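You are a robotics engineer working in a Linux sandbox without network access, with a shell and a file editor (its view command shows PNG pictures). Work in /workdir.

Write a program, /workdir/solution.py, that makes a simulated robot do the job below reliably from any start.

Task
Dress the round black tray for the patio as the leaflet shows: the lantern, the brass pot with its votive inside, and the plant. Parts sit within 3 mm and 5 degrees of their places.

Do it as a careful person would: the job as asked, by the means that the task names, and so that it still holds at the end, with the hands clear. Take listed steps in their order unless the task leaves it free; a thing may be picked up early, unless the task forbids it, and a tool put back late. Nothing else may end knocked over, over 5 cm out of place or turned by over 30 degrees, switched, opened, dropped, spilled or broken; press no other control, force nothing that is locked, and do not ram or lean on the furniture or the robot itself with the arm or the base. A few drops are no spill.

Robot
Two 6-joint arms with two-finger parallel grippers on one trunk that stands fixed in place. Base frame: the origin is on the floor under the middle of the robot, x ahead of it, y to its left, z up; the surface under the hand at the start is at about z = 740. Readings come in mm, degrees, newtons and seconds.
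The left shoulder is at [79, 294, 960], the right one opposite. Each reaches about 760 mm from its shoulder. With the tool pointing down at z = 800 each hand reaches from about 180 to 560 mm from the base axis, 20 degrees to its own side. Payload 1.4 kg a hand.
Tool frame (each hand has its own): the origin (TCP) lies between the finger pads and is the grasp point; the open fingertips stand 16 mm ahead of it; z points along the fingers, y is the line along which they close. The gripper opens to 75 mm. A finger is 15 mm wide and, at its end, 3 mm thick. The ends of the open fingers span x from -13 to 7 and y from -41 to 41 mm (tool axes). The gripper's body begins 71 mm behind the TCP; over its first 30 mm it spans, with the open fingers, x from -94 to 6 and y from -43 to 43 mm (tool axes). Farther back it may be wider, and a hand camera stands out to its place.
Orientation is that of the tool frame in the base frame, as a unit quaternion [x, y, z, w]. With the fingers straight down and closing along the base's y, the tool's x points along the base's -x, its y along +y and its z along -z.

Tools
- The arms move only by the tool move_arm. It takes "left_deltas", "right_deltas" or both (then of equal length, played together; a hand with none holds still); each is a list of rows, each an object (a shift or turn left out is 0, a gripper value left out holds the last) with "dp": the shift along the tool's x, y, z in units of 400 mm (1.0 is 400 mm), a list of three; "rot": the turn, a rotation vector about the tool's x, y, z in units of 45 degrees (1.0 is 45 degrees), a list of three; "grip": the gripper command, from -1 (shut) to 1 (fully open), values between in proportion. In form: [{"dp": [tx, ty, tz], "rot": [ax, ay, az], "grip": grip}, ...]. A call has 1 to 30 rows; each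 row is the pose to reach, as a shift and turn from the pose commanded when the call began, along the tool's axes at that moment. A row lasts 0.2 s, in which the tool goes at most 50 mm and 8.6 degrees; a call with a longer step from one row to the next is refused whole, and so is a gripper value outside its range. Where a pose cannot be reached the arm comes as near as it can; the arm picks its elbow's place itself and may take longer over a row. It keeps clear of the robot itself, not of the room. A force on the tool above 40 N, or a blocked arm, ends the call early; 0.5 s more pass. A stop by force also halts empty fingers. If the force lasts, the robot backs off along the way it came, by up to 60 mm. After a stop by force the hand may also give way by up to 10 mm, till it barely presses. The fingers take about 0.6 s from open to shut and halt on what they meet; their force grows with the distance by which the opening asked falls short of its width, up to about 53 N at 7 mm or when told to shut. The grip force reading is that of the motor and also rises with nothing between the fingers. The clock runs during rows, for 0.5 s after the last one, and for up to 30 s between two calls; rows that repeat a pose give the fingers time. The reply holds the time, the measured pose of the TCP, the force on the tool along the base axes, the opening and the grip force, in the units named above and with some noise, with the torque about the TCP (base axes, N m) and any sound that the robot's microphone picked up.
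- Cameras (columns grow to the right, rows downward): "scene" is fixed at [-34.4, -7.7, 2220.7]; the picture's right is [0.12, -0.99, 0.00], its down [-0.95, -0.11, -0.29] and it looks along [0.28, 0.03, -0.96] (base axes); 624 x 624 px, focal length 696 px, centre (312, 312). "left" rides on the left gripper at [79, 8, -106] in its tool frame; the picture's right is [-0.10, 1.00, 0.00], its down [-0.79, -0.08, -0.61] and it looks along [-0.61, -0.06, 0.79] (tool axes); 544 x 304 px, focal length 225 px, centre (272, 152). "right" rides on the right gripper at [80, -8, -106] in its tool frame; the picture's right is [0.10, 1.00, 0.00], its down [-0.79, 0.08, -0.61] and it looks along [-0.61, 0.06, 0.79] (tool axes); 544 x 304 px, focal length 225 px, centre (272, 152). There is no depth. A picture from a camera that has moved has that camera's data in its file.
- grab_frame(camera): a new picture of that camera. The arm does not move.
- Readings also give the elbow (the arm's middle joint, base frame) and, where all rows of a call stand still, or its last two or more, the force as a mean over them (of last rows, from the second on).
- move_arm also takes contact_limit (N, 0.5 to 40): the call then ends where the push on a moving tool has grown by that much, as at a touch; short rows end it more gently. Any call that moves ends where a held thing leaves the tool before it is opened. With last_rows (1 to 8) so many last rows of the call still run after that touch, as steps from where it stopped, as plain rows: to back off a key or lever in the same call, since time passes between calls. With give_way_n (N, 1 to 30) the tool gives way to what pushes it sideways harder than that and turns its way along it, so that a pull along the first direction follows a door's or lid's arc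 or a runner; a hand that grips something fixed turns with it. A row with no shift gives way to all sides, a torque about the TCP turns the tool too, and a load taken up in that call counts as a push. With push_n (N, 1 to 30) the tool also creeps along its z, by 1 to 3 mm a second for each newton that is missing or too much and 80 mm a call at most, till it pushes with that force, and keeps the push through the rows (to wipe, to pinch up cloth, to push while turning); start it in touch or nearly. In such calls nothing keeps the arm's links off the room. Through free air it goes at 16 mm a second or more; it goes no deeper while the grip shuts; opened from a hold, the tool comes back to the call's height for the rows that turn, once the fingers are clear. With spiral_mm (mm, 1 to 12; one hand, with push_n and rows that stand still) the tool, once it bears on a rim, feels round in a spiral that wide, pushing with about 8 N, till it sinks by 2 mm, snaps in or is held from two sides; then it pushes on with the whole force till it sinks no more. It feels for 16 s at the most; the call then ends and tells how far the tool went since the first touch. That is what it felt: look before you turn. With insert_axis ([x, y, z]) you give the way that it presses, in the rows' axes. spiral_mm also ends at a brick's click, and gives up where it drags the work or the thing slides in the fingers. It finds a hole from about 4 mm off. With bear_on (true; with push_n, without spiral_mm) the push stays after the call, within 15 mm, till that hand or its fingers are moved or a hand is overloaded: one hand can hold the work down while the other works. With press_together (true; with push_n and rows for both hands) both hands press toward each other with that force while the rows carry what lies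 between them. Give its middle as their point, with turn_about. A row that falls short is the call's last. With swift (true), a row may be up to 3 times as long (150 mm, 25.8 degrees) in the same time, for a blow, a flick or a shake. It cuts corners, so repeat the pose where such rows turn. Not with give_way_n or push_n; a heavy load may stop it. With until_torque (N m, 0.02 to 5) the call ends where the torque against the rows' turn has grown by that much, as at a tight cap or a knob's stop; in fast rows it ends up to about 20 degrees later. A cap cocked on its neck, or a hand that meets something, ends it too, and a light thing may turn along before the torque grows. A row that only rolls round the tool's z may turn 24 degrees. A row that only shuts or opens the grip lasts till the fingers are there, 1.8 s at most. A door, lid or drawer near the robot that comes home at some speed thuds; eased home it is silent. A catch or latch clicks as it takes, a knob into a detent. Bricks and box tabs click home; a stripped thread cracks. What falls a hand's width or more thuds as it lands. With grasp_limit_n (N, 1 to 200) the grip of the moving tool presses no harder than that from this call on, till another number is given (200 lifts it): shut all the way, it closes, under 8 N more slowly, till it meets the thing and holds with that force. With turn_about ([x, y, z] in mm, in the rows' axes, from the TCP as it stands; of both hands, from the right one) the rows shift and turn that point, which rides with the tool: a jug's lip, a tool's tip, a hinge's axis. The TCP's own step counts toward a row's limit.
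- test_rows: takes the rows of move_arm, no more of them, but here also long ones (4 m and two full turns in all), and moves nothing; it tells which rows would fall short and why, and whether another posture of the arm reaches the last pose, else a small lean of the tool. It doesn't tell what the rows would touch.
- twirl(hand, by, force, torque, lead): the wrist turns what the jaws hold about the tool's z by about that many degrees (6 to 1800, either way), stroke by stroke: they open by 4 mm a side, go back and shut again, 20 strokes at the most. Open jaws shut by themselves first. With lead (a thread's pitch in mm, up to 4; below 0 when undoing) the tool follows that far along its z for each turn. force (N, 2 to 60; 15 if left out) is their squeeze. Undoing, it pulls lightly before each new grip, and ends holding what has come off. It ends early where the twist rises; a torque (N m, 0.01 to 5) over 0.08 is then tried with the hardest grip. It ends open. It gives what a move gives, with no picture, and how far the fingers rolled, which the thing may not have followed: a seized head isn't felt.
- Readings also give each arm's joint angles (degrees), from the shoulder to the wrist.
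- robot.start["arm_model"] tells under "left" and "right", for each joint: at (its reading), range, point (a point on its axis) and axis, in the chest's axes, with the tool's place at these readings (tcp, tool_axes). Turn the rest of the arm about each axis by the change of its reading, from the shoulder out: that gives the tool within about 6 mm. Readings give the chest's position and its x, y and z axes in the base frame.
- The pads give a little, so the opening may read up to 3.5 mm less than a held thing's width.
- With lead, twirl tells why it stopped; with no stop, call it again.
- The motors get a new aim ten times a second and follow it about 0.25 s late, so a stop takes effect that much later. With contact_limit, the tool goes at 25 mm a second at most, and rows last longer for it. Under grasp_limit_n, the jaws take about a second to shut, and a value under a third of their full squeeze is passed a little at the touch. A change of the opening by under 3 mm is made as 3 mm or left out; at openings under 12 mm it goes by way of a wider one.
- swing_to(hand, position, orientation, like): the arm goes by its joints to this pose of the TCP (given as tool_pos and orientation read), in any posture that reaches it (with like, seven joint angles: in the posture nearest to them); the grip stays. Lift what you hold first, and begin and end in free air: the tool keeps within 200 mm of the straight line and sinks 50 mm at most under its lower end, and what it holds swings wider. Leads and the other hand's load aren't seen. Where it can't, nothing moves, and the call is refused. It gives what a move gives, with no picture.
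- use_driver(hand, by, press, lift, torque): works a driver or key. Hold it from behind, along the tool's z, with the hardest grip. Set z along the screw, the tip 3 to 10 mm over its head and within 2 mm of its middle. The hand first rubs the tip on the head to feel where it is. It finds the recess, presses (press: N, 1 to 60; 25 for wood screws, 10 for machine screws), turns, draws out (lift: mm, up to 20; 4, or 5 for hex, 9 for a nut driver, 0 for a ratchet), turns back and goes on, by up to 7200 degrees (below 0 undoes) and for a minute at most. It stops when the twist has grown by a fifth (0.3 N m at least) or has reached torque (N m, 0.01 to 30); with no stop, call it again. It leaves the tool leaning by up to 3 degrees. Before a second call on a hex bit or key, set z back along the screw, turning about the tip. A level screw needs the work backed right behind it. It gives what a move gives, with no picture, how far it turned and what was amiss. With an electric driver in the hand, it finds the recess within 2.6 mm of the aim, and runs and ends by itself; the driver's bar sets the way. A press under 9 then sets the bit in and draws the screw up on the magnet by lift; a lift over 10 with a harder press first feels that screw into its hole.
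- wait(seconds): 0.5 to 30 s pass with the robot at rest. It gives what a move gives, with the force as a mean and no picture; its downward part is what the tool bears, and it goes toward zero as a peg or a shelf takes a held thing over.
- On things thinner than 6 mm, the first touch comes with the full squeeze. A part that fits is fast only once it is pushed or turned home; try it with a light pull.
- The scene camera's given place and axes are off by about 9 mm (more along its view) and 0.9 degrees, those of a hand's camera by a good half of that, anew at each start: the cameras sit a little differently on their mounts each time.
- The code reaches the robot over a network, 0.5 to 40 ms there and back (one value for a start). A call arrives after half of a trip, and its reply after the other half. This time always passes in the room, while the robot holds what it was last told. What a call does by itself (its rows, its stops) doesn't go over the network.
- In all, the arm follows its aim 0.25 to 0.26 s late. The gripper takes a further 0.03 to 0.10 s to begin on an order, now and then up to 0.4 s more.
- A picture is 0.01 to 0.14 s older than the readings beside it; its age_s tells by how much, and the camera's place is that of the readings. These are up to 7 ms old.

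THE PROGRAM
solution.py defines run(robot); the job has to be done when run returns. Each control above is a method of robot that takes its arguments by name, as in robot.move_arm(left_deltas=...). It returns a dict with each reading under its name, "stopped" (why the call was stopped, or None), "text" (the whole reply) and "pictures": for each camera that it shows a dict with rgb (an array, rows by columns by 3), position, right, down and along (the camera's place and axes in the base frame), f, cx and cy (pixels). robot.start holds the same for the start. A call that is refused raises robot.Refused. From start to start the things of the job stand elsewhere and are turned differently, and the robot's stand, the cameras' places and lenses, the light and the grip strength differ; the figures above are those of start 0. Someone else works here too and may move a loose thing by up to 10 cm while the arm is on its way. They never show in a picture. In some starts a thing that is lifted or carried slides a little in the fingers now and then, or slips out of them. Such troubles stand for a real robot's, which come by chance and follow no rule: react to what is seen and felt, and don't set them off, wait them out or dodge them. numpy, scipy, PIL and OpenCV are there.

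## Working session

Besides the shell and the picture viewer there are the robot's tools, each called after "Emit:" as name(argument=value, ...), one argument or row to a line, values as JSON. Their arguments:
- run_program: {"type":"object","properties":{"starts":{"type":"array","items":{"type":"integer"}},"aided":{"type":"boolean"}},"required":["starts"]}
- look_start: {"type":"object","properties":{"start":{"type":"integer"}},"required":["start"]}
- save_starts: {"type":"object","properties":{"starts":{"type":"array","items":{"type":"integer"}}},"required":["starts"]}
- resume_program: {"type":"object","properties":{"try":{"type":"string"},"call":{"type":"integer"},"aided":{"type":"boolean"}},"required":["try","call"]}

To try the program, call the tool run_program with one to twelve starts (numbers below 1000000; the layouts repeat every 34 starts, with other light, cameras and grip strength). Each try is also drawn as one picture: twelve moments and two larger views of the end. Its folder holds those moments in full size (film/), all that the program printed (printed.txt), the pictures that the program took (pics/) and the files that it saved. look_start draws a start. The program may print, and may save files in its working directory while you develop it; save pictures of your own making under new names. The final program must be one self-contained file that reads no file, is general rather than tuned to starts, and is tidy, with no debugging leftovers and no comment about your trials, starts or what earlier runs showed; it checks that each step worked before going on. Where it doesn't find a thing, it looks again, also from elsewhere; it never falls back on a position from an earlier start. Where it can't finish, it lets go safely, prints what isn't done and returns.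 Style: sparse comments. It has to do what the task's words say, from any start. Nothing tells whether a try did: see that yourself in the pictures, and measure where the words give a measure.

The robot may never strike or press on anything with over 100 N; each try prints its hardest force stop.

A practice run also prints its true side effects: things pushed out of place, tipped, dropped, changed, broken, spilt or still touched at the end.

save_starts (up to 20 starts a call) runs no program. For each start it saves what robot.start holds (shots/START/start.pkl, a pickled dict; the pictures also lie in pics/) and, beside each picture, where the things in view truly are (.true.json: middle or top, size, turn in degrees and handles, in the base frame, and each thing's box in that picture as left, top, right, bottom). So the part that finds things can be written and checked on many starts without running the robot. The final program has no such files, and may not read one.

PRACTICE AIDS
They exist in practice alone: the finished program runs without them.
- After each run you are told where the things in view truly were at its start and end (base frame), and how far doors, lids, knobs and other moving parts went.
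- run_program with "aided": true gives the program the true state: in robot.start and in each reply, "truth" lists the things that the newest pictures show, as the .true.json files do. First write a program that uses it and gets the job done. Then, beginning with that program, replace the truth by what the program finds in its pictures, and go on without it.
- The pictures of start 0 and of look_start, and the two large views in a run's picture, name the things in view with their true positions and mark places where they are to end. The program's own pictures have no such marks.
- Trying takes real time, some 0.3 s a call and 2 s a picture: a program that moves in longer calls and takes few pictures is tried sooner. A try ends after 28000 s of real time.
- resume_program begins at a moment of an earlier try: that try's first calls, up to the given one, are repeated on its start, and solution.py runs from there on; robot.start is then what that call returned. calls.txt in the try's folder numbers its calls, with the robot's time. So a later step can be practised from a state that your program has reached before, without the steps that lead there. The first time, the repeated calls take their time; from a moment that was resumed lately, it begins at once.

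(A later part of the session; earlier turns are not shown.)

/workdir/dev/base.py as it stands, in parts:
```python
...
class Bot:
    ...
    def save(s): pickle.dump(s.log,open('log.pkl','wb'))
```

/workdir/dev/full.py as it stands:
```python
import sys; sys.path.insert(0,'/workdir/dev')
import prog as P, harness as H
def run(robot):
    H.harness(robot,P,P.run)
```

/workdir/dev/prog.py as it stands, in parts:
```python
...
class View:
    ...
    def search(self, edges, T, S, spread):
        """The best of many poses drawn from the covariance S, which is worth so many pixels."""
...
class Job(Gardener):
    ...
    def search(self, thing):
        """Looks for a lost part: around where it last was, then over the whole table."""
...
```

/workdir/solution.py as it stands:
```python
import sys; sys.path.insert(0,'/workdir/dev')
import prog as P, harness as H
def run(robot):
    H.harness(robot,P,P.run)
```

```bash
cd /workdir && awk -F'[][]' '($2+0>=272 && $2+0<=357)' runs/034_start316/log.txt | grep -E "play|over sleeve|\| .*sleeve|aim" | sed 's/^ *//' | cut -c1-190 | head -120
```

```text
[272] play l 30 q [-32.69  41.62  50.44  54.74  -1.8   -1.3 ] err [-0.02 -0.55  1.15 -0.18 -0.05 -0.19] way [-1  1 -1  1 -1  1]
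[273]      | lantern base true [534  38 759] t0 y-17 err [17.  -6.  -0.5] t0.3 | sleeve true [531  41 926] t2 y8 err [18.5 -5.6  1.7] t0.6
[274] play l 28 q [-33.27  40.49  70.28  36.19  -1.19  -1.1 ] err [-0.23  0.15 -0.17  0.72  0.28  0.06] way [-1  1  1 -1  1  1]
[275]      | lantern base true [534  38 759] t0 y-17 err [17.  -6.  -0.5] t0.3 | sleeve true [529  38 848] t2 y8 err [17.9 -6.2  1.8] t0.4
[275] over sleeve [-4.49  0.08 23.29] 0.39
[275] aim [-0.7 -0.1] [0. 0.] [0. 0.]
[276] play l 5 q [-32.64  41.2   71.39  34.39  -1.18  -1.2 ] err [ 0.06 -0.05  0.14  0.31 -0.08 -0.13] way [ 1  1  1 -1  1  0]
[277]      | lantern base true [534  38 759] t0 y-17 err [16.9 -6.  -0.5] t0.3 | sleeve true [531  40 838] t2 y8 err [18.3 -6.2  1.7] t0.5
[277] over sleeve [-2.09  2.06 13.25] 0.45
[277] aim [-1.32  0.5 ] [0. 0.] [0. 0.]
[278] play l 5 q [-32.98  41.53  70.8   33.99  -1.09  -1.2 ] err [-0.27  0.08  0.05 -0.18  0.01 -0.07] way [-1  1 -1 -1  1  0]
[279]      | lantern base true [534  38 759] t0 y-17 err [16.9 -6.  -0.5] t0.3 | sleeve true [534  39 839] t2 y8 err [19.  -7.2  1.7] t0.3
[279] over sleeve [ 2.4  -0.49 14.25] 0.33
[279] aim [-0.62  0.21] [0. 0.] [0. 0.]
[280] play l 5 q [-32.97  41.28  70.71  34.82  -0.99  -1.2 ] err [ 0.13 -0.17 -0.    0.33  0.08 -0.09] way [-1 -1 -1  1  1  0]
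[281]      | lantern base true [534  38 759] t0 y-17 err [16.9 -6.  -0.5] t0.3 | sleeve true [533  41 840] t2 y8 err [17.6 -6.8  1.5] t0.2
[281] over sleeve [-0.4   2.41 15.07] 0.17
[281] aim [-0.65  0.91] [0. 0.] [0. 0.]
[282] play l 5 q [-33.14  41.69  70.32  34.53  -0.98  -1.2 ] err [ 0.04  0.08 -0.15 -0.07  0.1  -0.04] way [-1  1 -1 -1  0  0]
[283]      | lantern base true [534  38 759] t0 y-17 err [16.9 -6.  -0.5] t0.3 | sleeve true [534  38 840] t2 y8 err [18.2 -6.6  1.3] t0.0
[283] over sleeve [ 1.32 -0.49 14.8 ] 0.02
[283] aim [-0.08  0.62] [0. 0.] [0. 0.]
[284] play l 8 q [-33.26  41.73  73.49  30.58  -0.99  -1.2 ] err [-0.05 -0.3  -0.12 -0.43  0.06 -0.01] way [-1  1  1 -1  0  0]
[285]      | lantern base true [534  38 759] t0 y-17 err [16.9 -6.  -0.5] t0.3 | sleeve true [535  36 828] t1 y8 err [18.6 -6.3  1.8] t0.9
[285] over sleeve [ 3.85 -2.64  3.28] 0.94
[285] aim [-0.08  0.62] [0. 0.] [ 1.1 -1.1]
[286] play l 29 q [-32.81  42.51  49.39  54.58  -1.    -1.1 ] err [ 0.3   0.11  0.86 -0.23  0.04 -0.06] way [ 1  1 -1  1  0  0]
[287] play l 5 q [-32.81  42.53  49.36  55.04  -1.2   -1.1 ] err [-0.14 -0.14  1.1  -0.58  0.13 -0.02] way [ 1  1 -1  1 -1  0]
[288]      | lantern base true [534  38 759] t0 y-17 err [16.9 -6.  -0.5] t0.3 | sleeve true [532  39 924] t2 y8 err [18.  -6.8  1.9] t0.4
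[288] over sleeve [-1.25  0.51 99.45] 0.36
[288] aim [-0.41  0.68] [0. 0.] [ 1.1 -1.1]
[289] play r 28 q [ 8.72 40.   81.33 30.22 51.81 53.8 ] err [-0.1  -0.04  0.1  -0.17  0.   -0.07] way [ 1  1 -1  1  1 -1]
[290]      | lantern base true [534  38 759] t0 y-17 err [16.5 -5.8 -0.5] t0.3 | sleeve true [532  39 924] t2 y8 err [16.6 -6.2  0.4] t2.4
[290] over sleeve [-4.58  1.93 98.01] 2.37
[291] play r 28 q [-72.16  -4.67  94.6   79.68  -0.07  -0.19] err [-0.16  0.33 -0.4  -0.32 -0.07 -0.19] way [-1  1 -1 -1 -1 -1]
[292] play l 28 q [-33.1   39.42  73.9   31.89  -0.6   -0.8 ] err [-0.05  0.52  0.47 -0.3   0.14  0.18] way [-1  1  1 -1  1  1]
[293]      | lantern base true [534  38 759] t0 y-17 err [16.5 -5.8 -0.5] t0.3 | sleeve true [533  41 844] t1 y8 err [17.8 -6.8  0.2] t0.2
[293] over sleeve [ 0.66  2.01 17.74] 0.24
[293] aim [-0.18  1.33] [0. 0.] [ 1.1 -1.1]
[294] play l 5 q [-33.3   39.89  73.62  32.02  -0.7   -1.3 ] err [ 0.1  -0.21  0.31  0.15  0.01 -0.22] way [-1  1 -1  0  0 -1]
[295]      | lantern base true [534  38 759] t0 y-17 err [16.5 -5.8 -0.5] t0.3 | sleeve true [531  39 841] t1 y9 err [18.7 -6.6  0.4] t0.3
[295] over sleeve [-0.52 -0.08 14.91] 0.3
[295] aim [-0.36  1.24] [0. 0.] [ 1.1 -1.1]
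[296] play l 8 q [-33.32  40.05  74.87  30.45  -0.71  -1.  ] err [ 0.01 -0.88 -0.8   1.13  0.06  0.05] way [-1  1  1 -1  0  1]
[297]      | lantern base true [534  38 759] t0 y-17 err [16.5 -5.8 -0.5] t0.3 | sleeve true [532  39 835] t1 y8 err [18.5 -7.3  1.1] t0.5
[297] over sleeve [ 0.49 -0.9   9.64] 0.5
[297] aim [-0.36  1.24] [ 0.3  -0.63] [ 1.1 -1.1]
[298] play l 7 q [-33.3   40.06  75.17  29.79  -0.5   -1.1 ] err [ 0.04 -0.99 -0.73  0.82  0.12 -0.15] way [ 0  1  1 -1  1  0]
[299]      | lantern base true [534  38 759] t0 y-17 err [16.5 -5.8 -0.5] t0.3 | sleeve true [532  38 835] t1 y9 err [19.2 -6.6  0.8] t0.4
[299] over sleeve [ 1.29 -0.88  9.29] 0.4
[299] aim [-0.36  1.24] [ 0.84 -1.07] [ 1.1 -1.1]
[300] play l 10 q [-33.17  39.92  71.69  34.18  -0.69  -1.1 ] err [ 0.06  0.69 -0.45  0.74 -0.13 -0.1 ] way [ 0 -1 -1  1  0  0]
[301] play l 5 q [-32.98  39.83  72.14  33.82  -1.19  -1.1 ] err [ 0.01  0.48 -0.4   0.46 -0.21 -0.07] way [ 1 -1  1 -1 -1  0]
[302]      | lantern base true [534  38 759] t0 y-17 err [16.5 -5.8 -0.5] t0.3 | sleeve true [530  38 847] t3 y8 err [17.9 -6.1  0.2] t0.8
[302] over sleeve [-3.61  0.1  20.73] 0.84
[302] aim [-1.06  0.84] [ 0.84 -1.07] [ 1.1 -1.1]
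[303] play l 5 q [-32.86  39.68  74.52  30.93  -0.89  -1.1 ] err [-0.08  0.03  0.22 -0.04  0.09 -0.15] way [ 1 -1  1 -1  1  1]
[304]      | lantern base true [534  38 759] t0 y-17 err [16.5 -5.8 -0.5] t0.3 | sleeve true [531  39 839] t2 y8 err [18.1 -6.5  0.2] t0.3
[304] over sleeve [-1.68  0.39 12.74] 0.26
[304] aim [-1.35  0.54] [ 0.84 -1.07] [ 1.1 -1.1]
[305] play l 5 q [-32.69  39.9   74.09  31.09  -0.9   -1.1 ] err [ 0.02  0.21 -0.09  0.17 -0.08 -0.21] way [ 1  0 -1  0  1  1]
[306]      | lantern base true [534  38 759] t0 y-17 err [16.5 -5.8 -0.5] t0.3 | sleeve true [532  40 839] t2 y9 err [18.7 -6.7  0.8] t0.2
[306] over sleeve [-0.01  1.1  13.37] 0.21
[306] aim [-1.05  0.49] [ 0.84 -1.07] [ 1.1 -1.1]
[307] play l 7 q [-33.11  40.32  76.6   27.49  -0.6   -0.9 ] err [-0.26 -0.15 -0.27 -0.19  0.21  0.02] way [-1  1  1 -1  1  1]
[308]      | lantern base true [534  38 759] t0 y-17 err [16.5 -5.8 -0.5] t0.3 | sleeve true [535  39 828] t1 y9 err [18.7 -6.9  0.9] t0.8
[308] over sleeve [ 4.25 -0.41  2.44] 0.79
[308] aim [-1.05  0.49] [ 0.84 -1.07] [ 1.6  -1.42]
[309] play l 29 q [-32.69  40.03  54.49  50.57  -0.8   -0.9 ] err [ 0.21  0.24  1.18 -0.56 -0.04 -0.09] way [ 1  1 -1  1  0  0]
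[310] play l 5 q [-32.72  39.89  54.23  51.54  -1.31  -0.8 ] err [-0.07 -0.1   0.87 -0.13 -0.12  0.01] way [ 0  0 -1  1 -1  1]
[311]      | lantern base true [534  38 759] t0 y-17 err [16.5 -5.8 -0.5] t0.3 | sleeve true [531  41 925] t2 y8 err [18.3 -7.   0.9] t0.3
[311] over sleeve [-1.59  1.88 99.4 ] 0.33
[311] aim [-1.31  0.72] [ 0.84 -1.07] [ 1.6  -1.42]
[312] play r 28 q [ 9.21 39.85 81.5  30.18 51.58 54.  ] err [ 0.19 -0.23  0.38 -0.27 -0.21  0.1 ] way [ 1  1 -1  1  1 -1]
[313]      | lantern base true [534  38 759] t0 y-17 err [17.  -5.3 -0.5] t0.3 | sleeve true [531  40 926] t2 y8 err [16.8 -5.6 -0.7] t2.2
[313] over sleeve [-5.87  2.35 98.89] 2.17
[314] play r 28 q [-72.02  -4.97  94.8   80.07   0.09   0.2 ] err [-0.02  0.03 -0.2   0.07  0.09  0.2 ] way [-1  1 -1 -1 -1 -1]
[315] play l 28 q [-33.1   38.28  74.86  30.87  -0.7   -0.4 ] err [ 0.24  0.33 -0.67  0.74 -0.46  0.17] way [-1  1  1 -1  1  1]
[316]      | lantern base true [534  38 759] t0 y-17 err [17.  -5.3 -0.5] t0.3 | sleeve true [534  40 851] t0 y8 err [17.5 -6.3  1.1] t0.1
[316] over sleeve [ 0.49  1.1  25.64] 0.05
[316] aim [-0.72  0.8 ] [ 0.84 -1.07] [ 1.6  -1.42]
[317] play l 6 q [-33.14  38.72  76.8   28.59  -0.51  -0.9 ] err [ 0.16  0.04  0.    0.1  -0.12 -0.01] way [-1  1  1 -1  1 -1]
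[318]      | lantern base true [534  38 759] t0 y-17 err [17.  -5.3 -0.5] t0.3 | sleeve true [533  40 839] t1 y9 err [17.1 -5.7  0.7] t0.2
[318] over sleeve [-1.1   1.71 13.25] 0.18
[318] aim [-0.68  1.09] [ 0.84 -1.07] [ 1.6  -1.42]
[319] play l 7 q [-33.28  39.33  78.88  25.37  -0.3   -1.3 ] err [ 0.04 -0.12 -0.27  0.02  0.13 -0.32] way [-1  1  1 -1  1 -1]
[320]      | lantern base true [534  38 759] t0 y-17 err [17.  -5.3 -0.5] t0.3 | sleeve true [534  39 827] t0 y9 err [17.7 -6.4  1. ] t0.5
[320] over sleeve [ 1.28 -0.45  1.5 ] 0.51
[320] aim [-0.68  1.09] [ 0.84 -1.07] [ 1.6  -1.55]
[321] play l 13 q [-33.09  38.19  75.2   30.6   -0.4   -1.2 ] err [ 0.07  0.25  0.31  0.03 -0.04  0.  ] way [ 0 -1 -1  1  0  0]
[322] play l 5 q [-33.13  38.47  74.79  31.2   -0.61  -0.8 ] err [ 0.02  0.14  0.08  0.32  0.12 -0.02] way [ 0  1 -1  1 -1  1]
[323]      | lantern base true [534  38 759] t0 y-17 err [17.  -5.3 -0.5] t0.3 | sleeve true [532  41 849] t1 y9 err [18.1 -7.   0.3] t0.3
[323] over sleeve [-0.55  1.24 22.83] 0.27
[323] aim [-0.45  1.22] [ 0.84 -1.07] [ 1.6  -1.55]
[324] play l 5 q [-33.27  39.54  74.99  30.57  -0.79  -1.  ] err [-0.03  0.22 -0.26  0.37 -0.03 -0.17] way [-1  1  1 -1 -1 -1]
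[325]      | lantern base true [534  38 759] t0 y-17 err [17.  -5.3 -0.5] t0.3 | sleeve true [531  40 838] t2 y9 err [18.5 -6.6  1.3] t0.2
[325] over sleeve [-1.55  0.96 12.85] 0.2
[325] aim [-0.58  1.25] [ 0.84 -1.07] [ 1.6  -1.55]
[326] play l 7 q [-33.24  39.56  76.56  27.88  -0.81  -1.3 ] err [ 0.01 -0.63 -0.8   0.46  0.16 -0.26] way [ 0  1  1 -1 -1 -1]
[327]      | lantern base true [534  38 759] t0 y-17 err [17.  -5.3 -0.5] t0.3 | sleeve true [533  38 834] t2 y9 err [18.1 -6.2  1.5] t0.2
[327] over sleeve [ 0.13 -0.67  9.07] 0.2
[327] aim [-0.58  1.25] [ 1.18 -1.3 ] [ 1.6  -1.55]
[328] play l 6 q [-32.91  39.08  78.98  24.59  -1.2   -0.9 ] err [ 0.06 -0.53 -0.35 -0.35  0.01  0.17] way [ 1  0  1 -1 -1  1]
[329]      | lantern base true [534  38 759] t0 y-17 err [17.  -5.3 -0.5] t0.3 | sleeve true [534  37 830] t2 y8 err [19.2 -7.3  0.6] t0.8
[329] over sleeve [ 3.09 -3.72  4.12] 0.82
[329] aim [-0.58  1.25] [ 1.18 -1.3 ] [ 1.6 -1.6]
[330] play l 11 q [-32.95  38.2   75.72  29.22  -1.12  -0.9 ] err [-0.1   0.21  0.4  -0.05  0.12 -0.11] way [ 0 -1 -1  1  0  0]
[331] play l 5 q [-32.99  38.21  75.49  29.79  -0.9   -0.9 ] err [-0.05  0.22 -0.1  -0.01 -0.15  0.04] way [ 0 -1 -1  1  1  0]
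[332]      | lantern base true [534  38 759] t0 y-17 err [17.  -5.3 -0.5] t0.3 | sleeve true [531  40 849] t3 y8 err [18.2 -7.5  0.2] t0.4
[332] over sleeve [-2.26 -0.   22.77] 0.42
[332] aim [-0.83  0.87] [ 1.18 -1.3 ] [ 1.6 -1.6]
[333] play l 6 q [-33.04  38.72  76.61  28.1   -0.51  -0.9 ] err [-0.12  0.33 -0.87  0.77  0.15 -0.  ] way [ 0  1  1 -1  1  0]
[334]      | lantern base true [534  38 759] t0 y-17 err [17.  -5.3 -0.5] t0.3 | sleeve true [533  40 841] t3 y9 err [18.  -7.3  1.2] t0.2
[334] over sleeve [ 0.3   0.06 15.77] 0.18
[334] aim [-0.19  0.51] [ 1.18 -1.3 ] [ 1.6 -1.6]
[335] play l 5 q [-33.    38.5   77.39  27.49  -0.9   -0.9 ] err [-0.04 -0.02  0.32 -0.46 -0.21 -0.02] way [ 0 -1  1 -1 -1  0]
[336]      | lantern base true [534  38 759] t0 y-17 err [17.  -5.3 -0.5] t0.3 | sleeve true [532  40 839] t3 y9 err [18.2 -6.7  0.9] t0.2
[336] over sleeve [-0.59  0.55 13.4 ] 0.16
[336] aim [0.15 0.32] [ 1.18 -1.3 ] [ 1.6 -1.6]
[337] play l 7 q [-33.08  38.84  80.09  23.38  -0.69  -0.9 ] err [-0.06 -0.38  0.4  -1.28  0.26  0.03] way [ 0  1  1 -1  0  0]
```

```bash
cd /workdir && cat tmp/t77a.txt; python build.py dev; python - <<'E'
from PIL import Image
fs=[f'/workdir/runs/034_start316/v{n}.jpg' for n in (290,302,336)]
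ims=[Image.open(f) for f in fs]
w,h=ims[0].size
S=Image.new('RGB',(w,h*3))
for i,im in enumerate(ims): S.paste(im,(0,i*h))
S.save('/workdir/tmp/sheet.png')
E
grep -E "^\[(288|290|293|302|336)\] look" runs/034_start316/log.txt
```

```text
14 17 287 r1.8 OK r2.8 OK r5.9 OK r5.5 OK
23 19 296 r2.6 OK r3.5 OK r3.7 OK r5.7 OK
11 14 266 OK r2.4 OK r3.0 OK r12.3A OK
12 22 291 r1.7 OK r1.7 OK r2.7 OK r2.6 OK
29 7 217 OK OK r3.3 OK OK
31 17 269 OK r2.0 OK r2.1 OK r7.4 OK
8 11 259 OK r0.8 OK r1.1 OK r3.7 OK
10 13 270 OK r1.9 OK r2.3 OK r5.1 OK
3 13 290 r1.8 OK r2.4 OK r2.5 OK r3.3 OK
[288] look 128 left slee:98/55 plar:111/100 potd:16/75 blok:98/99 sprg:18/94 sprg:14/93 sprg:16/100
[290] look 129 right lane:114/75 slee:91/74 tray:49/90 plar:371/99 pott:16/88
[293] look 130 left slee:90/58 tray:14/50 plar:321/95 blok:102/72 sprg:18/94
[302] look 134 left slee:85/67 plar:324/94 blok:102/72 sprg:17/88
[336] look 149 left slee:38/45 plar:321/90 blok:102/69 sprg:18/100
```

View /workdir/tmp/sheet.png

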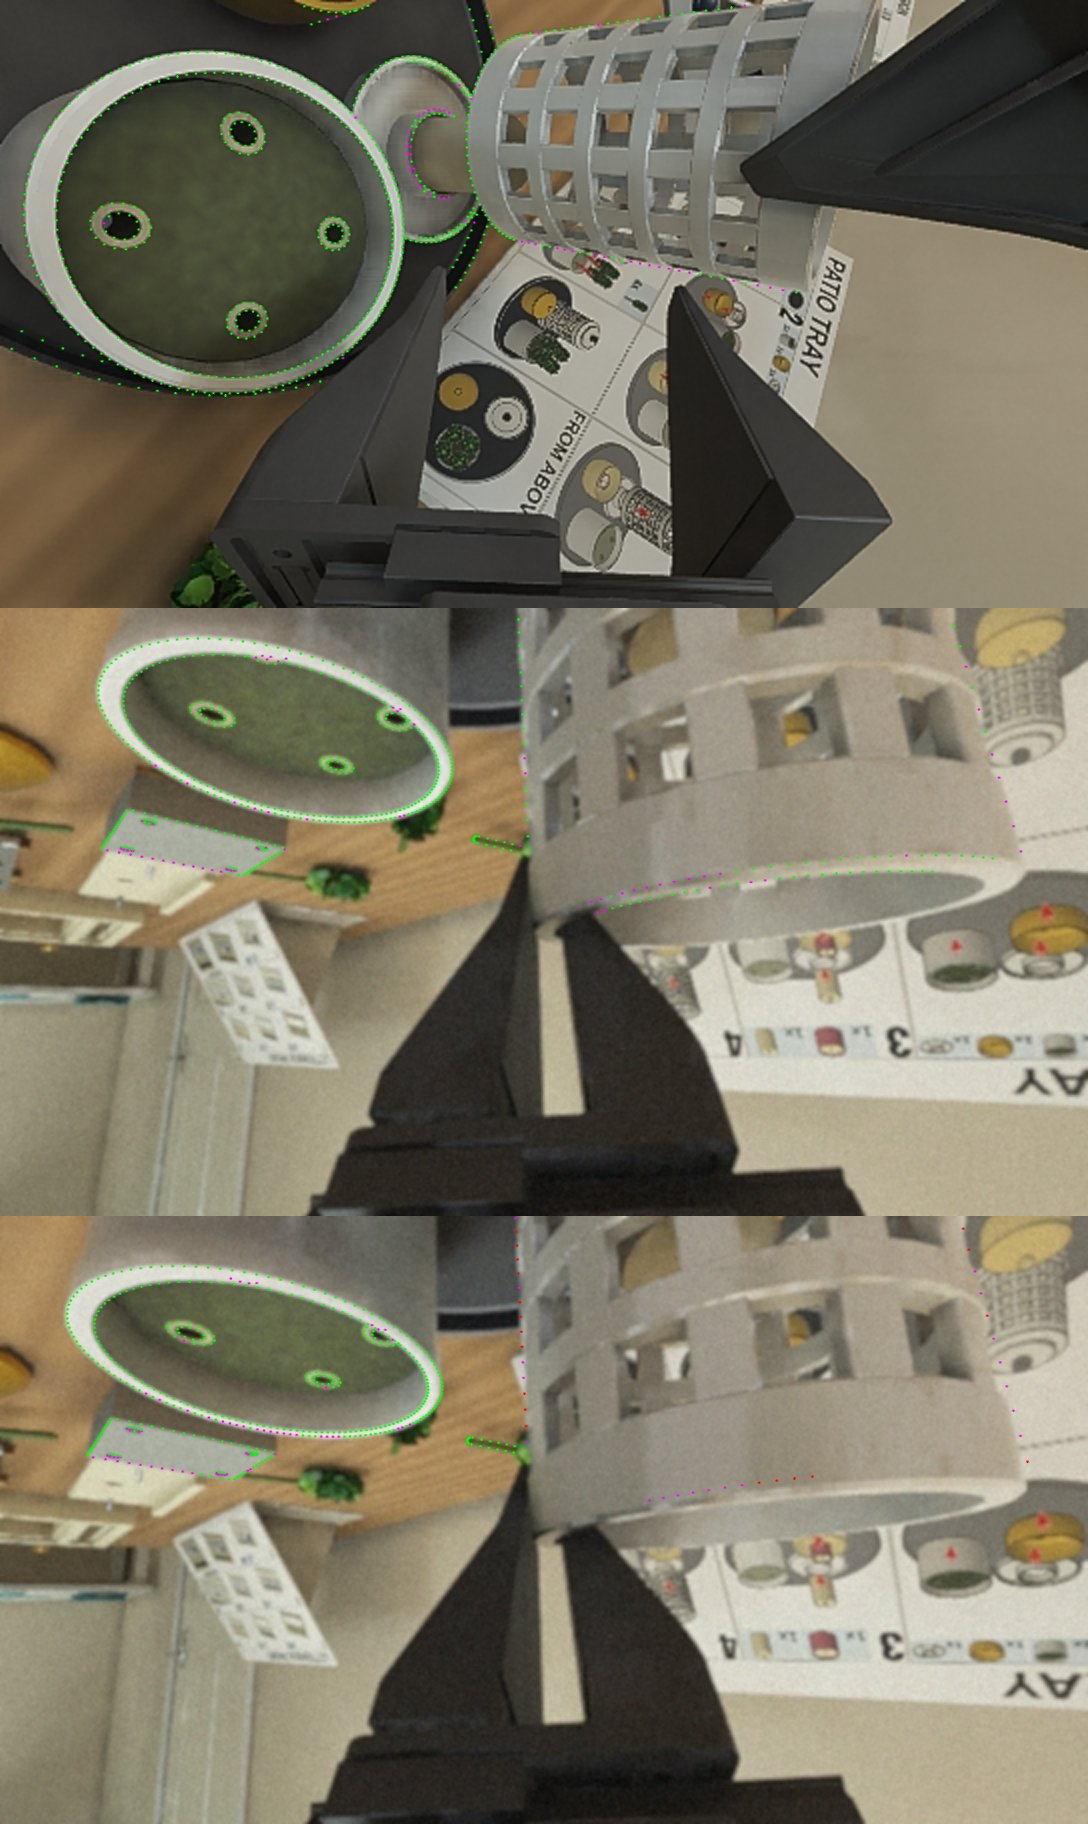

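```bash
cd /workdir && cat src/d_vision.py; sed -n 1,190p src/e_scene.py
```

```text
# ---------------------------------------------------------------- seeing

WOOD = np.array([.56, .44, .31])


class Thing:
    """A thing and its pose: in the room, or in the tool frame of the arm that holds it."""

    def __init__(self, belief, name):
        self.belief, self.name, self.shape = belief, name, SHAPES[name]
        self.index = belief.add(self, np.zeros(6))
        self.T = self.holder = None
        self.missed, self.shaded = 0, False

    def nudge(self, step):
        if self.T is not None:
            self.T = nudged(self.T, step)

    def put(self, T, sigma):
        self.T, self.holder, self.missed, self.shaded = T, None, 0, False
        self.belief.reset(self.index, sigma)

    def pose(self):
        return self.holder.tool() @ self.T if self.holder else self.T

    def spot(self):
        return self.pose()[:3, 3]

    def middle(self):
        return (self.pose() @ [0, 0, self.shape.height / 2, 1])[:3]

    def tilt(self):
        return np.arccos(np.clip(self.pose()[Z, Z], -1, 1))

    def jacobian(self):
        J = self.holder.jacobian(self.spot()) if self.holder else np.zeros((6, len(self.belief.P)))
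        J[:, self.index] = both(self.holder.tool()) if self.holder else np.eye(6)
        return J

    def spread(self, mm, degrees, about=None):
        """The covariance of a shift and a turn about some point, along the room's axes. Fingers leave little play across them."""
        root = np.diag(sigmas(mm, degrees))
        if self.holder:
            tool = self.holder.tool()
            root, about = both(tool) * [1, .4, 1, .6, 1, .6] @ both(tool).T @ root, tool[:3, 3]
        root = lever(np.zeros(3) if about is None else self.spot() - about) @ root
        return root @ root.T

    def loosen(self, mm, degrees=0., about=None):
        axes = both(self.holder.tool()) if self.holder else np.eye(6)
        self.belief.P[np.ix_(self.index, self.index)] += axes.T @ self.spread(mm, degrees, about) @ axes

    def hand_to(self, arm):
        """From now on it rides with this arm, or with None stands in the room."""
        T, J = self.pose(), self.jacobian()
        if arm:
            J = both(arm.tool()).T @ (J - arm.jacobian(T[:3, 3]))
            T = inverse(arm.tool()) @ T
            arm.held = self
            arm.friction.expect_load(self.shape.kg)
        elif self.holder:
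            self.holder.held = None
            self.holder.friction.expect_load(0)
        self.belief.remap(self.index, J)
        self.T, self.holder = T, arm


def pixels(points):
    return points[..., :2] / np.maximum(points[..., 2:], 1.) * FOCAL + CENTRE


def sample(image, uv, how=cv2.INTER_LINEAR):
    count = uv.size // 2
    flat = np.zeros((count // 256 + 1, 256, 2), np.float32)
    flat.reshape(-1, 2)[:count] = uv.reshape(-1, 2)
    return cv2.remap(image, flat, None, how).reshape(flat.size // 2, -1)[:count].reshape(uv.shape[:-1] + image.shape[2:])


class Fit:
    """A pose in the camera frame, its information matrix and how well its edges matched."""

    def __init__(self, T, H, count, match):
        self.T, self.H, self.count, self.match = T, H, count, match


class View:
    """One picture from a hand camera."""

    def __init__(self, rgb, arm):
        self.arm, self.rgb = arm, rgb
        self.lab = cv2.GaussianBlur(cv2.cvtColor(np.float32(rgb) / 255, cv2.COLOR_RGB2Lab), (0, 0), .7)
        self.free = np.ones((HEIGHT, WIDTH), np.uint8)
        self.depth = np.full((HEIGHT, WIDTH), 1e4, np.float32)
        self.fits = {}
        self.camera = arm.camera()

    def mask_hand(self):
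        T, half = inverse(self.arm.lens()), self.arm.width / 2
        finger = np.vstack([FINGER, [[-60, 0, -60], [12, 0, -63]]]) + [0, half, 0]
        rail = np.array([[x, y, z] for x, z in ((12, -61), (17, -64), (12, -100), (-60, -100)) for y in (-half - 20, half + 20)])
        for points in (finger[[0, 1, 2, 3, 4, 5, 9, 8]], finger[[0, 5, 6, 7, 9, 8]], rail):
            for side in (1, -1):
                cv2.fillConvexPoly(self.free, cv2.convexHull(np.int32(pixels(carry(T, points * [1, side, 1])) + .5)), 0)
        self.free = cv2.erode(self.free, np.ones((7, 7), np.uint8), borderValue=0)
        self.depth *= self.free

    def mask_arm(self, arm):
        """Notes what the other arm hides."""
        centres, radii, _ = arm.balls(arm.q, arm.width)
        centres = carry(inverse(self.camera), centres)
        for centre, radius in zip(centres, radii):
            if radius and centre[Z] > max(radius, .5 * norm(centre)):
                size = int(1.15 * radius * FOCAL * norm(centre) / centre[Z] ** 2)
                disc = cv2.circle(np.zeros_like(self.free), np.int32(pixels(centre)).tolist(), size, 1, -1) > 0
                self.depth[disc] = np.minimum(self.depth[disc], centre[Z])
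        for finger in np.split(centres[radii == 0], 2):
            if (finger[:, Z] > .3 * norm(finger, axis=1)).all():
                patch = cv2.fillConvexPoly(np.zeros_like(self.free), cv2.convexHull(np.int32(pixels(finger))), 1) > 0
                self.depth[patch] = np.minimum(self.depth[patch], finger[:, Z].mean())

    def shows(self, points):
        return (points[..., Z] > 25) & (points[..., Z] < sample(self.depth, pixels(points), cv2.INTER_NEAREST))

    def slope(self, tint, blur, masked):
        """The direction in which a tint grows, faded out where it hardly does."""
        image = cv2.GaussianBlur(self.lab if tint == ANY else self.lab @ TINTS[tint], (0, 0), blur)
        g = np.stack([cv2.Sobel(image, cv2.CV_32F, 1, 0), cv2.Sobel(image, cv2.CV_32F, 0, 1)], -1) * (blur + .5) / 8
        if tint == ANY:
            g = np.take_along_axis(g, (g * g).sum(3).argmax(2)[..., None, None], 2)[:, :, 0]
        return g / np.sqrt((g * g).sum(2, keepdims=True) + 3) * (self.free[..., None] if masked else 1)

    def score(self, edges, poses, blur):
        """How well the edges lie on the picture's, and how much of them shows, for each of many poses."""
        if len(poses) > 600:
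            return np.hstack([self.score(edges, some, blur) for some in np.array_split(poses, len(poses) // 600 + 1)])
        points = carry(poses, edges[:, :3])
        uv = pixels(points)
        way = unit(pixels(carry(poses, edges[:, :3] + .2 * edges[:, 3:6])) - uv)
        total = np.zeros(uv.shape[:-1])
        for tint in np.unique(edges[:, 6]).astype(int):
            k = edges[:, 6] == tint
            g = sample(self.slope(tint, blur, not self.free.all()), uv[:, k])
            fit = g[..., 0] * way[:, k, 1] - g[..., 1] * way[:, k, 0]
            total[:, k] = np.where(edges[k, 7] == EITHER, abs(fit), fit * edges[k, 7])
        shown = self.shows(points)
        return np.array([(np.maximum(total * total * total, -.2) * shown).mean(1), shown.mean(1)])

    def visible(self, shape, T, others=(), shaded=False):
        edges = shape.edges(T)
        edges[shaded & (edges[:, 6] == shape.fades), 6:] = ANY, EITHER
        if len(edges):
            edges = edges[self.shows(carry(T, edges[:, :3]))]
        if len(edges) and shape is not SHAPES['hand']:
            edges = edges[~shape.hides(edges[:, :3], inverse(T)[:3, 3], 2., -.8)]
        for other, there in others:
            if len(edges):
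                back = inverse(there)
                edges = edges[~other.hides(carry(back @ T, edges[:, :3]), back[:3, 3], 4., 1.5)]
        return edges

    def linear(self, edges, T):
        """Each edge point's pixel, its normal there, and how a step of the pose moves it along that."""
        points = carry(T, edges[:, :3])
        uv = pixels(points)
        way = unit(pixels(carry(T, edges[:, :3] + .2 * edges[:, 3:6])) - uv)
        normal = np.c_[way[:, 1], -way[:, 0]]
        g = np.c_[normal, -(normal * points[:, :2]).sum(1) / points[:, Z]] * FOCAL / points[:, 2:]
        return uv, normal, np.c_[g, np.cross(points - T[:3, 3], g)]

    def offsets(self, edges, uv, normal, reach):
        """How far along its normal each edge point lies from the picture's edge, and that edge's strength."""
        s = np.arange(-reach - 1, reach + 1.1, .5)
        lab = sample(self.lab, uv[:, None] + normal[:, None] * s[:, None], cv2.INTER_CUBIC)
        change, s = lab[:, 2:] - lab[:, :-2], s[2:-2]
        size = norm(change, axis=2)
        wanted = (change * TINTS[edges[:, 6].astype(int), None]).sum(2)
        wanted = np.where(edges[:, 7:] == EITHER, size, np.minimum(size, 3 * wanted * edges[:, 7:]))[:, 1:-1]
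        a, b, c = size[:, :-2], size[:, 1:-1], size[:, 2:]
        peaks = np.where((b >= a) & (b >= c), np.maximum(wanted, 0), 0)
        k = np.arange(len(uv)), (np.sqrt(peaks) * np.exp(-(s / reach) ** 2)).argmax(1)
        fine = .25 * (a - c)[k] / np.minimum((a - 2 * b + c)[k], -1e-6)
        return s[k[1]] + np.clip(fine, -.5, .5), peaks[k]

    def search(self, edges, T, S, spread):
        """The best of many poses drawn from the covariance S, which is worth so many pixels."""
        random = np.random.default_rng(0)
        edges = edges[::max(1, len(edges) // 110)]
        values, axes = np.linalg.eigh(S)
        root, best, scale = axes * np.sqrt(np.maximum(values, 0)), np.zeros(6), 1.
        while spread * scale > .5:
            blur = float(np.clip(np.round(spread * scale / 4), .5, 4))
            draws = best + scale * random.normal(size=(int(np.clip(250 * spread * scale, 300, 4000)), 6))
            draws[0] = best
            score = self.score(edges, nudged(T, draws @ root.T), blur)[0]
            best, scale = draws[(score - .003 * (draws ** 2).sum(1)).argmax()], scale * .35
        return nudged(T, root @ best)

    def fit(self, shape, T, S, others=(), shaded=False):
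        """Lays a shape's edges on the picture's, starting from the pose T with the covariance S."""
        edges, start = self.visible(shape, T, others, shaded), T
        if len(edges) < 14:
            return None
        G = self.linear(edges, T)[2]
        spread = np.percentile(np.sqrt(((G @ S) * G).sum(1)), 80)
        if spread > 1:
            T = self.search(edges, T, S, spread)
            edges = self.visible(shape, T, others, shaded)
            if len(edges) < 14:
                return None
        for reach in (3, 2.5, 2, 2, 2):
            uv, normal, G = self.linear(edges, T)
            d, strength = self.offsets(edges, uv, normal, reach)
            weight = np.clip((strength - .8) / 4, 0, 1) / (1 + (d / (.28 * reach)) ** 2) ** 1.5 / .45 ** 2
            swell = edges[:, 7] * weight
            pull, total = G.T @ swell, abs(swell).sum() + 1 / (1. if shape.tip else .15) ** 2
            H = G.T @ (G * weight[:, None]) - np.outer(pull, pull) / total
            b = G.T @ (weight * d) - pull * (swell @ d) / total
            off = gap(T, start)
            step = S @ np.linalg.solve(np.eye(6) + H @ S, b + H @ off) - off
            T, b = nudged(T, step), b - H @ step
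        rest = np.linalg.solve(H + np.diag(sigmas(30, 20) ** -2), b)
        fit = Fit(T, H, len(edges), np.mean((abs(d) < .9) & (strength > 1.8)))
        fit.rest, fit.edges = rest, edges
        fit.d, fit.weight, fit.G = d, weight, G  # dbg
        return fit

    def colours(self, wood):
        """Masks of the parts' colours, with the light's cast taken out by the table's colour."""
        h, s, v = cv2.split(cv2.cvtColor(cv2.GaussianBlur(np.float32(self.rgb), (0, 0), .8) * np.float32(WOOD / wood), cv2.COLOR_RGB2HSV))
        masks = {'black': (v < .42) & (s < .3), 'white': (v > .38) & (s < .22),
                 'cream': (v > .42) & (s > .09) & (s < .36) & (h > 36) & (h < 70),
                 'brass': (h > 24) & (h < 62) & ((s > .62) | (h > 43) & (s > .35)),
                 'pink': ((h > 320) | (h < 24)) & (s > .14),
                 'moss': (h > 54) & (h < 115) & (s > .15) & (v < .55)}
        return {name: np.uint8(mask) * self.free for name, mask in masks.items()}


# ---------------------------------------------------------------- the scene

SLIDES = (.8, (1, 1, 3), 2), (.8, (2, 2, 13), 3), (.5, (7, 7, 9), 10)
SHOVES = (.62, (5, 5, .3), (.3, .3, 4)), (.62, (12, 12, 1), (1, 1, 10))
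SPRIG_RESTS = (23, [0]), (63, [0]), (45, [-20, 20, 40]), (107, [90]), (130, [0, 30, 60])
SPRIG_PROBES = np.array(
    [(r, z, 0) for r, z in ((0, 72), (0, 86), (0, 101), (0, 116), (0, 130), (12, 85), (-12, 85), (13, 102), (-13, 102), (11, 119), (-11, 119))]
    + [(0, z, 1) for z in (4, 12, 20, 28, 36, 44, 52)]
    + [(r, z, 2) for r, z in ((28, 85), (-28, 85), (28, 115), (-28, 115), (0, 145), (14, 141), (-14, 141))]
    + [(r, z, 3) for r, z in ((0, -6), (9, 15), (-9, 15), (9, 35), (-9, 35), (12, 54), (-12, 54))], float)
SLAB = Shape([(-152, 0), (152, 0), (152, 68), (-152, 68)], depth=1040), shift(z=829)
PROP = Shape([(0, 0), (193, 0), (134, 265)], depth=250)
BOARD = np.array([(20, -210, 40), (20, 210, 40), (134, 210, 265), (134, -210, 265)], float)
TRUNK = Shape([(-130, 0), (50, 0), (50, 550), (-130, 550)], depth=280), shift(z=890)


class Scene:
    """All that is known about the arms and the things, and the ways to learn more by looking."""

    def __init__(self, robot):
        self.robot, self.belief = robot, Belief()
        self.left, self.right = self.arms = [Arm(self, name) for name in ('left', 'right')]
        self.parts = {name: Thing(self.belief, name) for name in SHAPES if name not in ('hand', 'sprig')}
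        self.sprigs = [Thing(self.belief, 'sprig') for _ in HOLES]
        self.tray, self.planter, self.leaflet, self.block = (self.parts[name] for name in ('tray', 'planter', 'leaflet', 'block'))
        self.wood, self.setbacks = {}, 0
        self.random = np.random.default_rng(0)

    def known(self):
        return [thing for thing in [*self.parts.values(), *self.sprigs] if thing.T is not None]

    def bodies(self, ignore=()):
        """Shapes and poses of the things and of the robot's stand."""
        things = [thing for thing in self.known() if thing not in ignore]
        return [(thing.shape, thing.pose()) for thing in things] + [(PROP, self.leaflet.T)] * (self.leaflet in things) + [SLAB]

    def other(self, arm):
        return self.right if arm is self.left else self.left

    def look(self, arm, *first):
        """Takes a picture and refines all estimates by it."""
        picture = self.robot.grab_frame(camera=arm.name)['pictures'][arm.name]
        axes = Rotation.from_matrix(np.transpose([picture[k] for k in ('right', 'down', 'along')])).as_matrix()
        arm.moved(joints_for(arm.shoulder, pose(axes, picture['position']) @ inverse(arm.mount)))
        view = View(picture['rgb'], arm)
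        dbg_view(self, view, 'before', first)
        if arm.hand_looks < 4 and arm.width > OPEN - 1 and not arm.held:
            self.see_hand(view)
        view.mask_hand()
        view.mask_arm(self.other(arm))
        eye = arm.camera()[:3, 3]
        rest = sorted(self.known(), key=lambda thing: norm(thing.spot() - eye) / thing.shape.radius ** .5)
        for thing in [*first, *(thing for thing in rest if thing not in first)]:
            self.track(view, thing, thing in first or thing.missed > 0)
        view.camera, view.q, view.lash = arm.camera(), arm.q, arm.lash
        dbg_view(self, view, 'after', first)
        return view

    def absorb(self, fit, relative, blur):
        H = np.linalg.solve(np.eye(6) + fit.H * blur ** 2, fit.H)

        def measure():
            T, J = relative()
            return gap(fit.T, T) + fit.rest, J

        self.belief.fuse(measure, H)

    def rest(self, thing, host, spot, play):
        """Takes into account that a thing stands flat on a spot of its host, within some play."""
        def measure():
            left = np.r_[spot() - thing.spot(), np.cross(thing.pose()[:3, 2], [0, 0, 1])]
            return left, thing.jacobian() - lever(thing.spot() - host.spot()) @ host.jacobian() * [[1], [1], [1], [0], [0], [0]]

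        self.belief.fuse(measure, np.diag(sigmas((play, play, .6), (.3, .3, 1e3)) ** -2))

    def see_hand(self, view):
        arm = view.arm

        def relative():
            lens, J = arm.lens(), np.zeros((6, len(self.belief.P)))
            J[:, arm.index[LENS]] = -both(lens).T @ lever(-lens[:3, 3])
            return inverse(lens), J

        T, J = relative()
        fit = view.fit(SHAPES['hand'], T, J @ self.belief.P @ J.T)
        dbg('hand', arm.name, fit and (fit.count, round(fit.match, 2)))
        if fit and fit.match > .6:
            self.absorb(fit, relative, sigmas(.25, .25))
            arm.hand_looks += 1

    def relative(self, arm, thing):
        """A thing's pose as an arm's camera sees it, and how that depends on the estimates."""
        camera = arm.camera()
        return inverse(camera) @ thing.pose(), both(camera).T @ (thing.jacobian() - arm.jacobian(thing.spot(), True))

    def in_front(self, arm, thing):
        back = inverse(arm.camera())
        return [(shape, back @ T) for shape, T in self.bodies([thing])]

    def covered(self, thing):
        """Whether a part as wide as it stands or hangs close over it, and shades its edges."""
        offsets = [other.spot() - thing.spot() for other in self.parts.values()
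                   if other is not thing and other.T is not None and -8 < other.shape.radius - thing.shape.radius < 40]
        return not thing.holder and any(norm(off[:2]) < 20 and -2 < off[Z] < thing.shape.height + 12 for off in offsets)

    def track(self, view, thing, follow=False):
        """Refines the estimates by one thing's outline. follow: also if it has moved a little."""
        arm = view.arm
        T, J = self.relative(arm, thing)
        if norm(T[:3, 3]) > 700 or not len(view.visible(thing.shape, T)):
            return None
        S, others = J @ self.belief.P @ J.T, self.in_front(arm, thing)
        fit, moved = view.fit(thing.shape, T, S, others, thing.shaded), None
        axes = both(arm.camera())
        for content, *slip in (SLIDES if thing.holder else SHOVES) if follow and fit and fit.count >= 24 else ():
            if fit.match < content / (1 + (thing is self.tray)):
                again = view.fit(thing.shape, T, S + axes.T @ thing.spread(*slip) @ axes, others, thing.shaded)
                if again and again.match > max(.6, fit.match + (1 - content) / 2 + 3 / fit.count) and again.count > .7 * fit.count:
                    dbg('moved', thing.name, fit.match, again.match, gap(again.T, fit.T) / sigmas(1, 1))
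                    fit, moved = again, slip
        for slide in (-8, 8, -16, 16) if follow and thing.shape.tip and fit and fit.count >= 20 and fit.match < .8 else ():
            slip = 4 * abs(thing.pose()[:3, 2]), 0
            again = view.fit(thing.shape, T @ shift(z=slide), S + axes.T @ thing.spread(*slip) @ axes, others)
            if again and again.match > max(.87, fit.match + .12 + 2 / fit.count) and again.count > .9 * fit.count:
                dbg('moved along', slide, fit.count, fit.match, again.count, again.match, gap(again.T, fit.T) / sigmas(1, 1))
                fit, moved = again, (4 * slip[0] + 1, 1)
        if moved:
            thing.loosen(*moved)
        view.fits[thing] = fit
        if fit and fit.match > .45:
            self.absorb(fit, lambda: self.relative(arm, thing), sigmas((.2, .2, .4), .35))
            thing.missed = 0
        elif fit and fit.count >= 30 and fit.match < .25 and not self.covered(thing):
            thing.missed += 1
        return fit

    def revisit(self, views, thing):
        """Tracks a newly found thing in earlier pictures."""
        for view in views:
            arm = view.arm
            now = arm.q, arm.lash
            arm.moved(view.q)
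            arm.lash = view.lash
            self.track(view, thing)
            view.camera = arm.camera()
            arm.moved(now[0])
            arm.lash = now[1]

    def colours(self, view):
        if not hasattr(view, 'masks'):
            view.masks = view.colours(self.wood.get(view.arm, 235 * WOOD))
        return view.masks

    def learn_wood(self, views):
        """The table's colour in an arm's camera, taken from around the tray."""
        found = []
        for view in views:
            ring = carry(inverse(view.camera), self.tray.spot() + circle(185, 0, np.arange(0, 6.28, .02)))
            found.extend(sample(view.rgb, pixels(ring))[view.shows(ring)])
            vars(view).pop('masks', None)
        found = np.array(found, float)
        self.wood[views[0].arm] = np.median(found[found[:, 0] > 1.4 * found[:, 2]], axis=0)

    def candidates(self, views, shape, xs, ys, z, yaws, blur, lying):
        """The likeliest poses of a shape on a grid of places, best first."""
        x, y = grid(xs, ys)
        spots = np.c_[x, y, z + 0 * x]
        posture, marks, eye = np.eye(4), shape.paint, np.array([200., 0, 400] if yaws is None else [0, 0, 500.])
        if lying:
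            posture, marks = shape.on_side, [(.6 * shape.radius, shape.radius, marks[0][2])]
            eye = np.array([-2 * shape.height, 0, shape.height / 2])
        painted, seen = np.zeros((2, len(marks) or 1, len(x)))
        for view, (k, (r, height, colour)) in itertools.product(views, enumerate(marks)):
            ring = circle(r, height, np.arange(8) * np.pi / 4)
            points = carry(inverse(view.camera), spots[:, None] + ring)
            seen[k] += view.shows(points).mean(1)
            painted[k] += (sample(self.colours(view)[colour], pixels(points), cv2.INTER_NEAREST) * (points[..., Z] > 25)).mean(1)
        paint = (painted / (seen + .15) + .05).prod(0) ** (1 / len(painted)) if marks else 1 + 0 * x
        for thing in self.known():
            if thing.name not in ('tray', 'sprig') and not thing.holder and (z == TABLE or lying):
                paint *= thing.shape.distance(carry(inverse(thing.T), spots + [0, 0, 2])) > max(shape.radius - 25, 8 if lying else -9)
        chosen = np.argsort(-paint)[:min((paint > .25).sum(), 2000 if lying else 16000)]
        sums, edges = np.zeros((2, len(chosen), 1 if yaws is None else len(yaws))), shape.sketch(eye)
        for view, k in itertools.product(views, range(sums.shape[2])):
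            sight = view.camera[:3, 3] - spots[chosen]
            facing = np.arctan2(sight[:, Y], sight[:, X]) if yaws is None else yaws[k]
            poses = inverse(view.camera) @ shift(*spots[chosen].T) @ spin(Z, facing) @ posture
            ahead = (abs(pixels(poses[:, :3, 3]) - CENTRE) < CENTRE + shape.span * FOCAL / 150).all(1) | (shape.span > 150)
```

```bash
cd /workdir && cat > t122.py <<'E'
# sleeve insertions: pitch, attempts, tilt error of the estimate, final centre error against the base
import sys,glob,re;import numpy as np
for d in sorted(sum((glob.glob(f'runs/{r}*') for r in sys.argv[1:]),[])):
    try: L=open(d+'/log.txt').read().split('\n')
    except: continue
    pitch=None;on=False;out=[]
    for i,l in enumerate(L):
        m=re.search(r'choose sleeve (\w+) \S+ pitch ([\d.]+)',l)
        if m: pitch=m[1][0]+m[2]
        if 'lifted sleeve' in l: on=True;rows=[];n=0;eye=None
        if on:
            m=re.search(r'look \d+ (\w+) .*?slee:(\d+)/(\d+)',l)
            if m: eye=m[1][0];cnt=int(m[2]);mt=int(m[3])
            m=re.search(r'base true \[.*?\] t\d+ y\S+ err \[(.*?)\].*sleeve true \[.*?\] t(\d+) y\S+ err \[(.*?)\] t([\d.]+)',l)
            if m and eye: rows.append((eye==pitch[0],np.hypot(*(np.array(m[3].split(),float)-np.array(m[1].split(),float))[:2]),int(m[2])-float(m[4]),cnt,mt))
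            if 'placed sleeve' in l or 'TROUBLE' in l:
                on=False;r=np.array(rows)
                if len(r):
                    own=r[r[:,0]==1];oth=r[r[:,0]==0]
                    print(d[5:],pitch,'n',len(own),'own off %.1f tilt err %.1f cnt %d match %d'%tuple(own[:,1:].mean(0)),'| other off %.1f tilt err %.1f cnt %d match %d'%tuple(oth[:,1:].mean(0)) if len(oth) else '','' if 'placed' in l else l[l.index('(')+1:][:40])
E
python t122.py 028 031 033 034
```

```text
028_start149 l16.0 n 7 own off 0.5 tilt err -0.1 cnt 240 match 92  
028_start152 l32.0 n 16 own off 0.8 tilt err -0.2 cnt 217 match 71 | other off 0.1 tilt err -0.6 cnt 88 match 73 
028_start155 l16.0 n 7 own off 0.4 tilt err 0.1 cnt 256 match 81  
028_start161 l16.0 n 7 own off 0.5 tilt err -0.1 cnt 247 match 92  
028_start163 l24.0 n 7 own off 0.7 tilt err -0.2 cnt 252 match 73  
028_start165 l16.0 n 13 own off 0.5 tilt err -0.1 cnt 261 match 84 | other off 0.7 tilt err 0.3 cnt 90 match 88 
028_start166 l16.0 n 6 own off 0.9 tilt err -0.2 cnt 251 match 82  
028_start168 l32.0 n 8 own off 1.1 tilt err -0.1 cnt 191 match 85  
028_start197 l24.0 n 9 own off 1.1 tilt err -0.2 cnt 245 match 65  
028_start200 l16.0 n 6 own off 0.5 tilt err -0.2 cnt 247 match 85  
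031_start206 l16.0 n 6 own off 0.9 tilt err -0.1 cnt 246 match 84  
031_start207 l24.0 n 11 own off 0.8 tilt err -0.0 cnt 241 match 82 | other off 0.9 tilt err -0.2 cnt 89 match 76 
031_start208 l40.0 n 21 own off 1.1 tilt err 0.4 cnt 89 match 59 | other off 0.5 tilt err -0.0 cnt 89 match 71 
031_start209 l32.0 n 7 own off 0.6 tilt err -0.0 cnt 199 match 83  
031_start210 l16.0 n 7 own off 0.3 tilt err -0.2 cnt 244 match 86  
031_start212 l16.0 n 6 own off 0.7 tilt err -0.1 cnt 251 match 93  
031_start216 l24.0 n 19 own off 0.7 tilt err 0.0 cnt 244 match 80 | other off 0.7 tilt err 0.3 cnt 92 match 65 
031_start218 l32.0 n 6 own off 1.0 tilt err -0.1 cnt 236 match 79  
031_start227 l32.0 n 11 own off 0.5 tilt err -0.0 cnt 176 match 74 | other off 0.3 tilt err -0.7 cnt 87 match 72 
031_start237 l24.0 n 7 own off 1.0 tilt err -0.2 cnt 238 match 89  
033_start304 l32.0 n 26 own off 1.0 tilt err 0.1 cnt 166 match 83 | other off 0.7 tilt err -0.2 cnt 83 match 70 'the sleeve does not go into its place')
033_start304 l32.0 n 31 own off 2.4 tilt err -0.1 cnt 234 match 83 | other off 0.5 tilt err -0.2 cnt 85 match 71 'the sleeve does not go into its place')
033_start304 r40.0 n 31 own off 2.7 tilt err 0.3 cnt 103 match 71 | other off 0.9 tilt err 0.3 cnt 84 match 61 'the sleeve does not go into its place')
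033_start304 r48.0 n 30 own off 5.2 tilt err 0.2 cnt 42 match 59 | other off 2.0 tilt err -0.1 cnt 83 match 57 'the sleeve does not go into its place')
033_start304 l40.0 n 23 own off 2.3 tilt err 0.3 cnt 52 match 66 | other off 0.7 tilt err -0.0 cnt 84 match 71 
033_start304 l32.0 n 21 own off 0.9 tilt err -0.1 cnt 195 match 73 | other off 1.1 tilt err -0.1 cnt 89 match 72 
033_start310 l40.0 n 26 own off 0.9 tilt err 0.3 cnt 114 match 66 | other off 1.0 tilt err 0.2 cnt 89 match 77 
033_start338 l32.0 n 19 own off 0.5 tilt err -0.1 cnt 236 match 69 | other off 0.9 tilt err -0.6 cnt 94 match 65 
033_start339 l24.0 n 14 own off 0.7 tilt err -0.1 cnt 243 match 88 | other off 0.8 tilt err -0.6 cnt 82 match 67 
034_start304 l32.0 n 40 own off 1.2 tilt err 0.2 cnt 205 match 84 | other off 0.7 tilt err 0.1 cnt 83 match 69 
034_start311 l32.0 n 14 own off 0.8 tilt err -0.2 cnt 243 match 73 | other off 0.9 tilt err -0.2 cnt 90 match 66 
034_start312 l16.0 n 6 own off 0.6 tilt err -0.2 cnt 251 match 85  
034_start314 l16.0 n 13 own off 0.9 tilt err -0.3 cnt 244 match 92 | other off 0.6 tilt err -0.6 cnt 81 match 69 
034_start316 l40.0 n 36 own off 1.9 tilt err 1.4 cnt 66 match 55 | other off 0.4 tilt err -0.3 cnt 92 match 72 'the sleeve does not go into its place')
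034_start316 l40.0 n 23 own off 0.9 tilt err 0.7 cnt 105 match 63 | other off 0.7 tilt err -0.2 cnt 86 match 77 
034_start320 l32.0 n 6 own off 0.9 tilt err -0.1 cnt 240 match 74  
034_start325 l16.0 n 7 own off 0.5 tilt err -0.1 cnt 244 match 83  
034_start329 l32.0 n 6 own off 1.8 tilt err -0.1 cnt 189 match 76  'the sleeve is not in its place')
034_start329 l40.0 n 17 own off 9.0 tilt err 0.6 cnt 48 match 35 | other off 7.0 tilt err 0.1 cnt 90 match 66 'the sleeve has slipped')
034_start329 l32.0 n 20 own off 0.9 tilt err 0.1 cnt 174 match 81 | other off 0.4 tilt err -0.4 cnt 81 match 69 
034_start329 l32.0 n 6 own off 0.8 tilt err 0.2 cnt 192 match 80  
034_start333 l24.0 n 6 own off 0.5 tilt err -0.3 cnt 239 match 73  
034_start339 l24.0 n 9 own off 0.9 tilt err -0.1 cnt 245 match 89  
```

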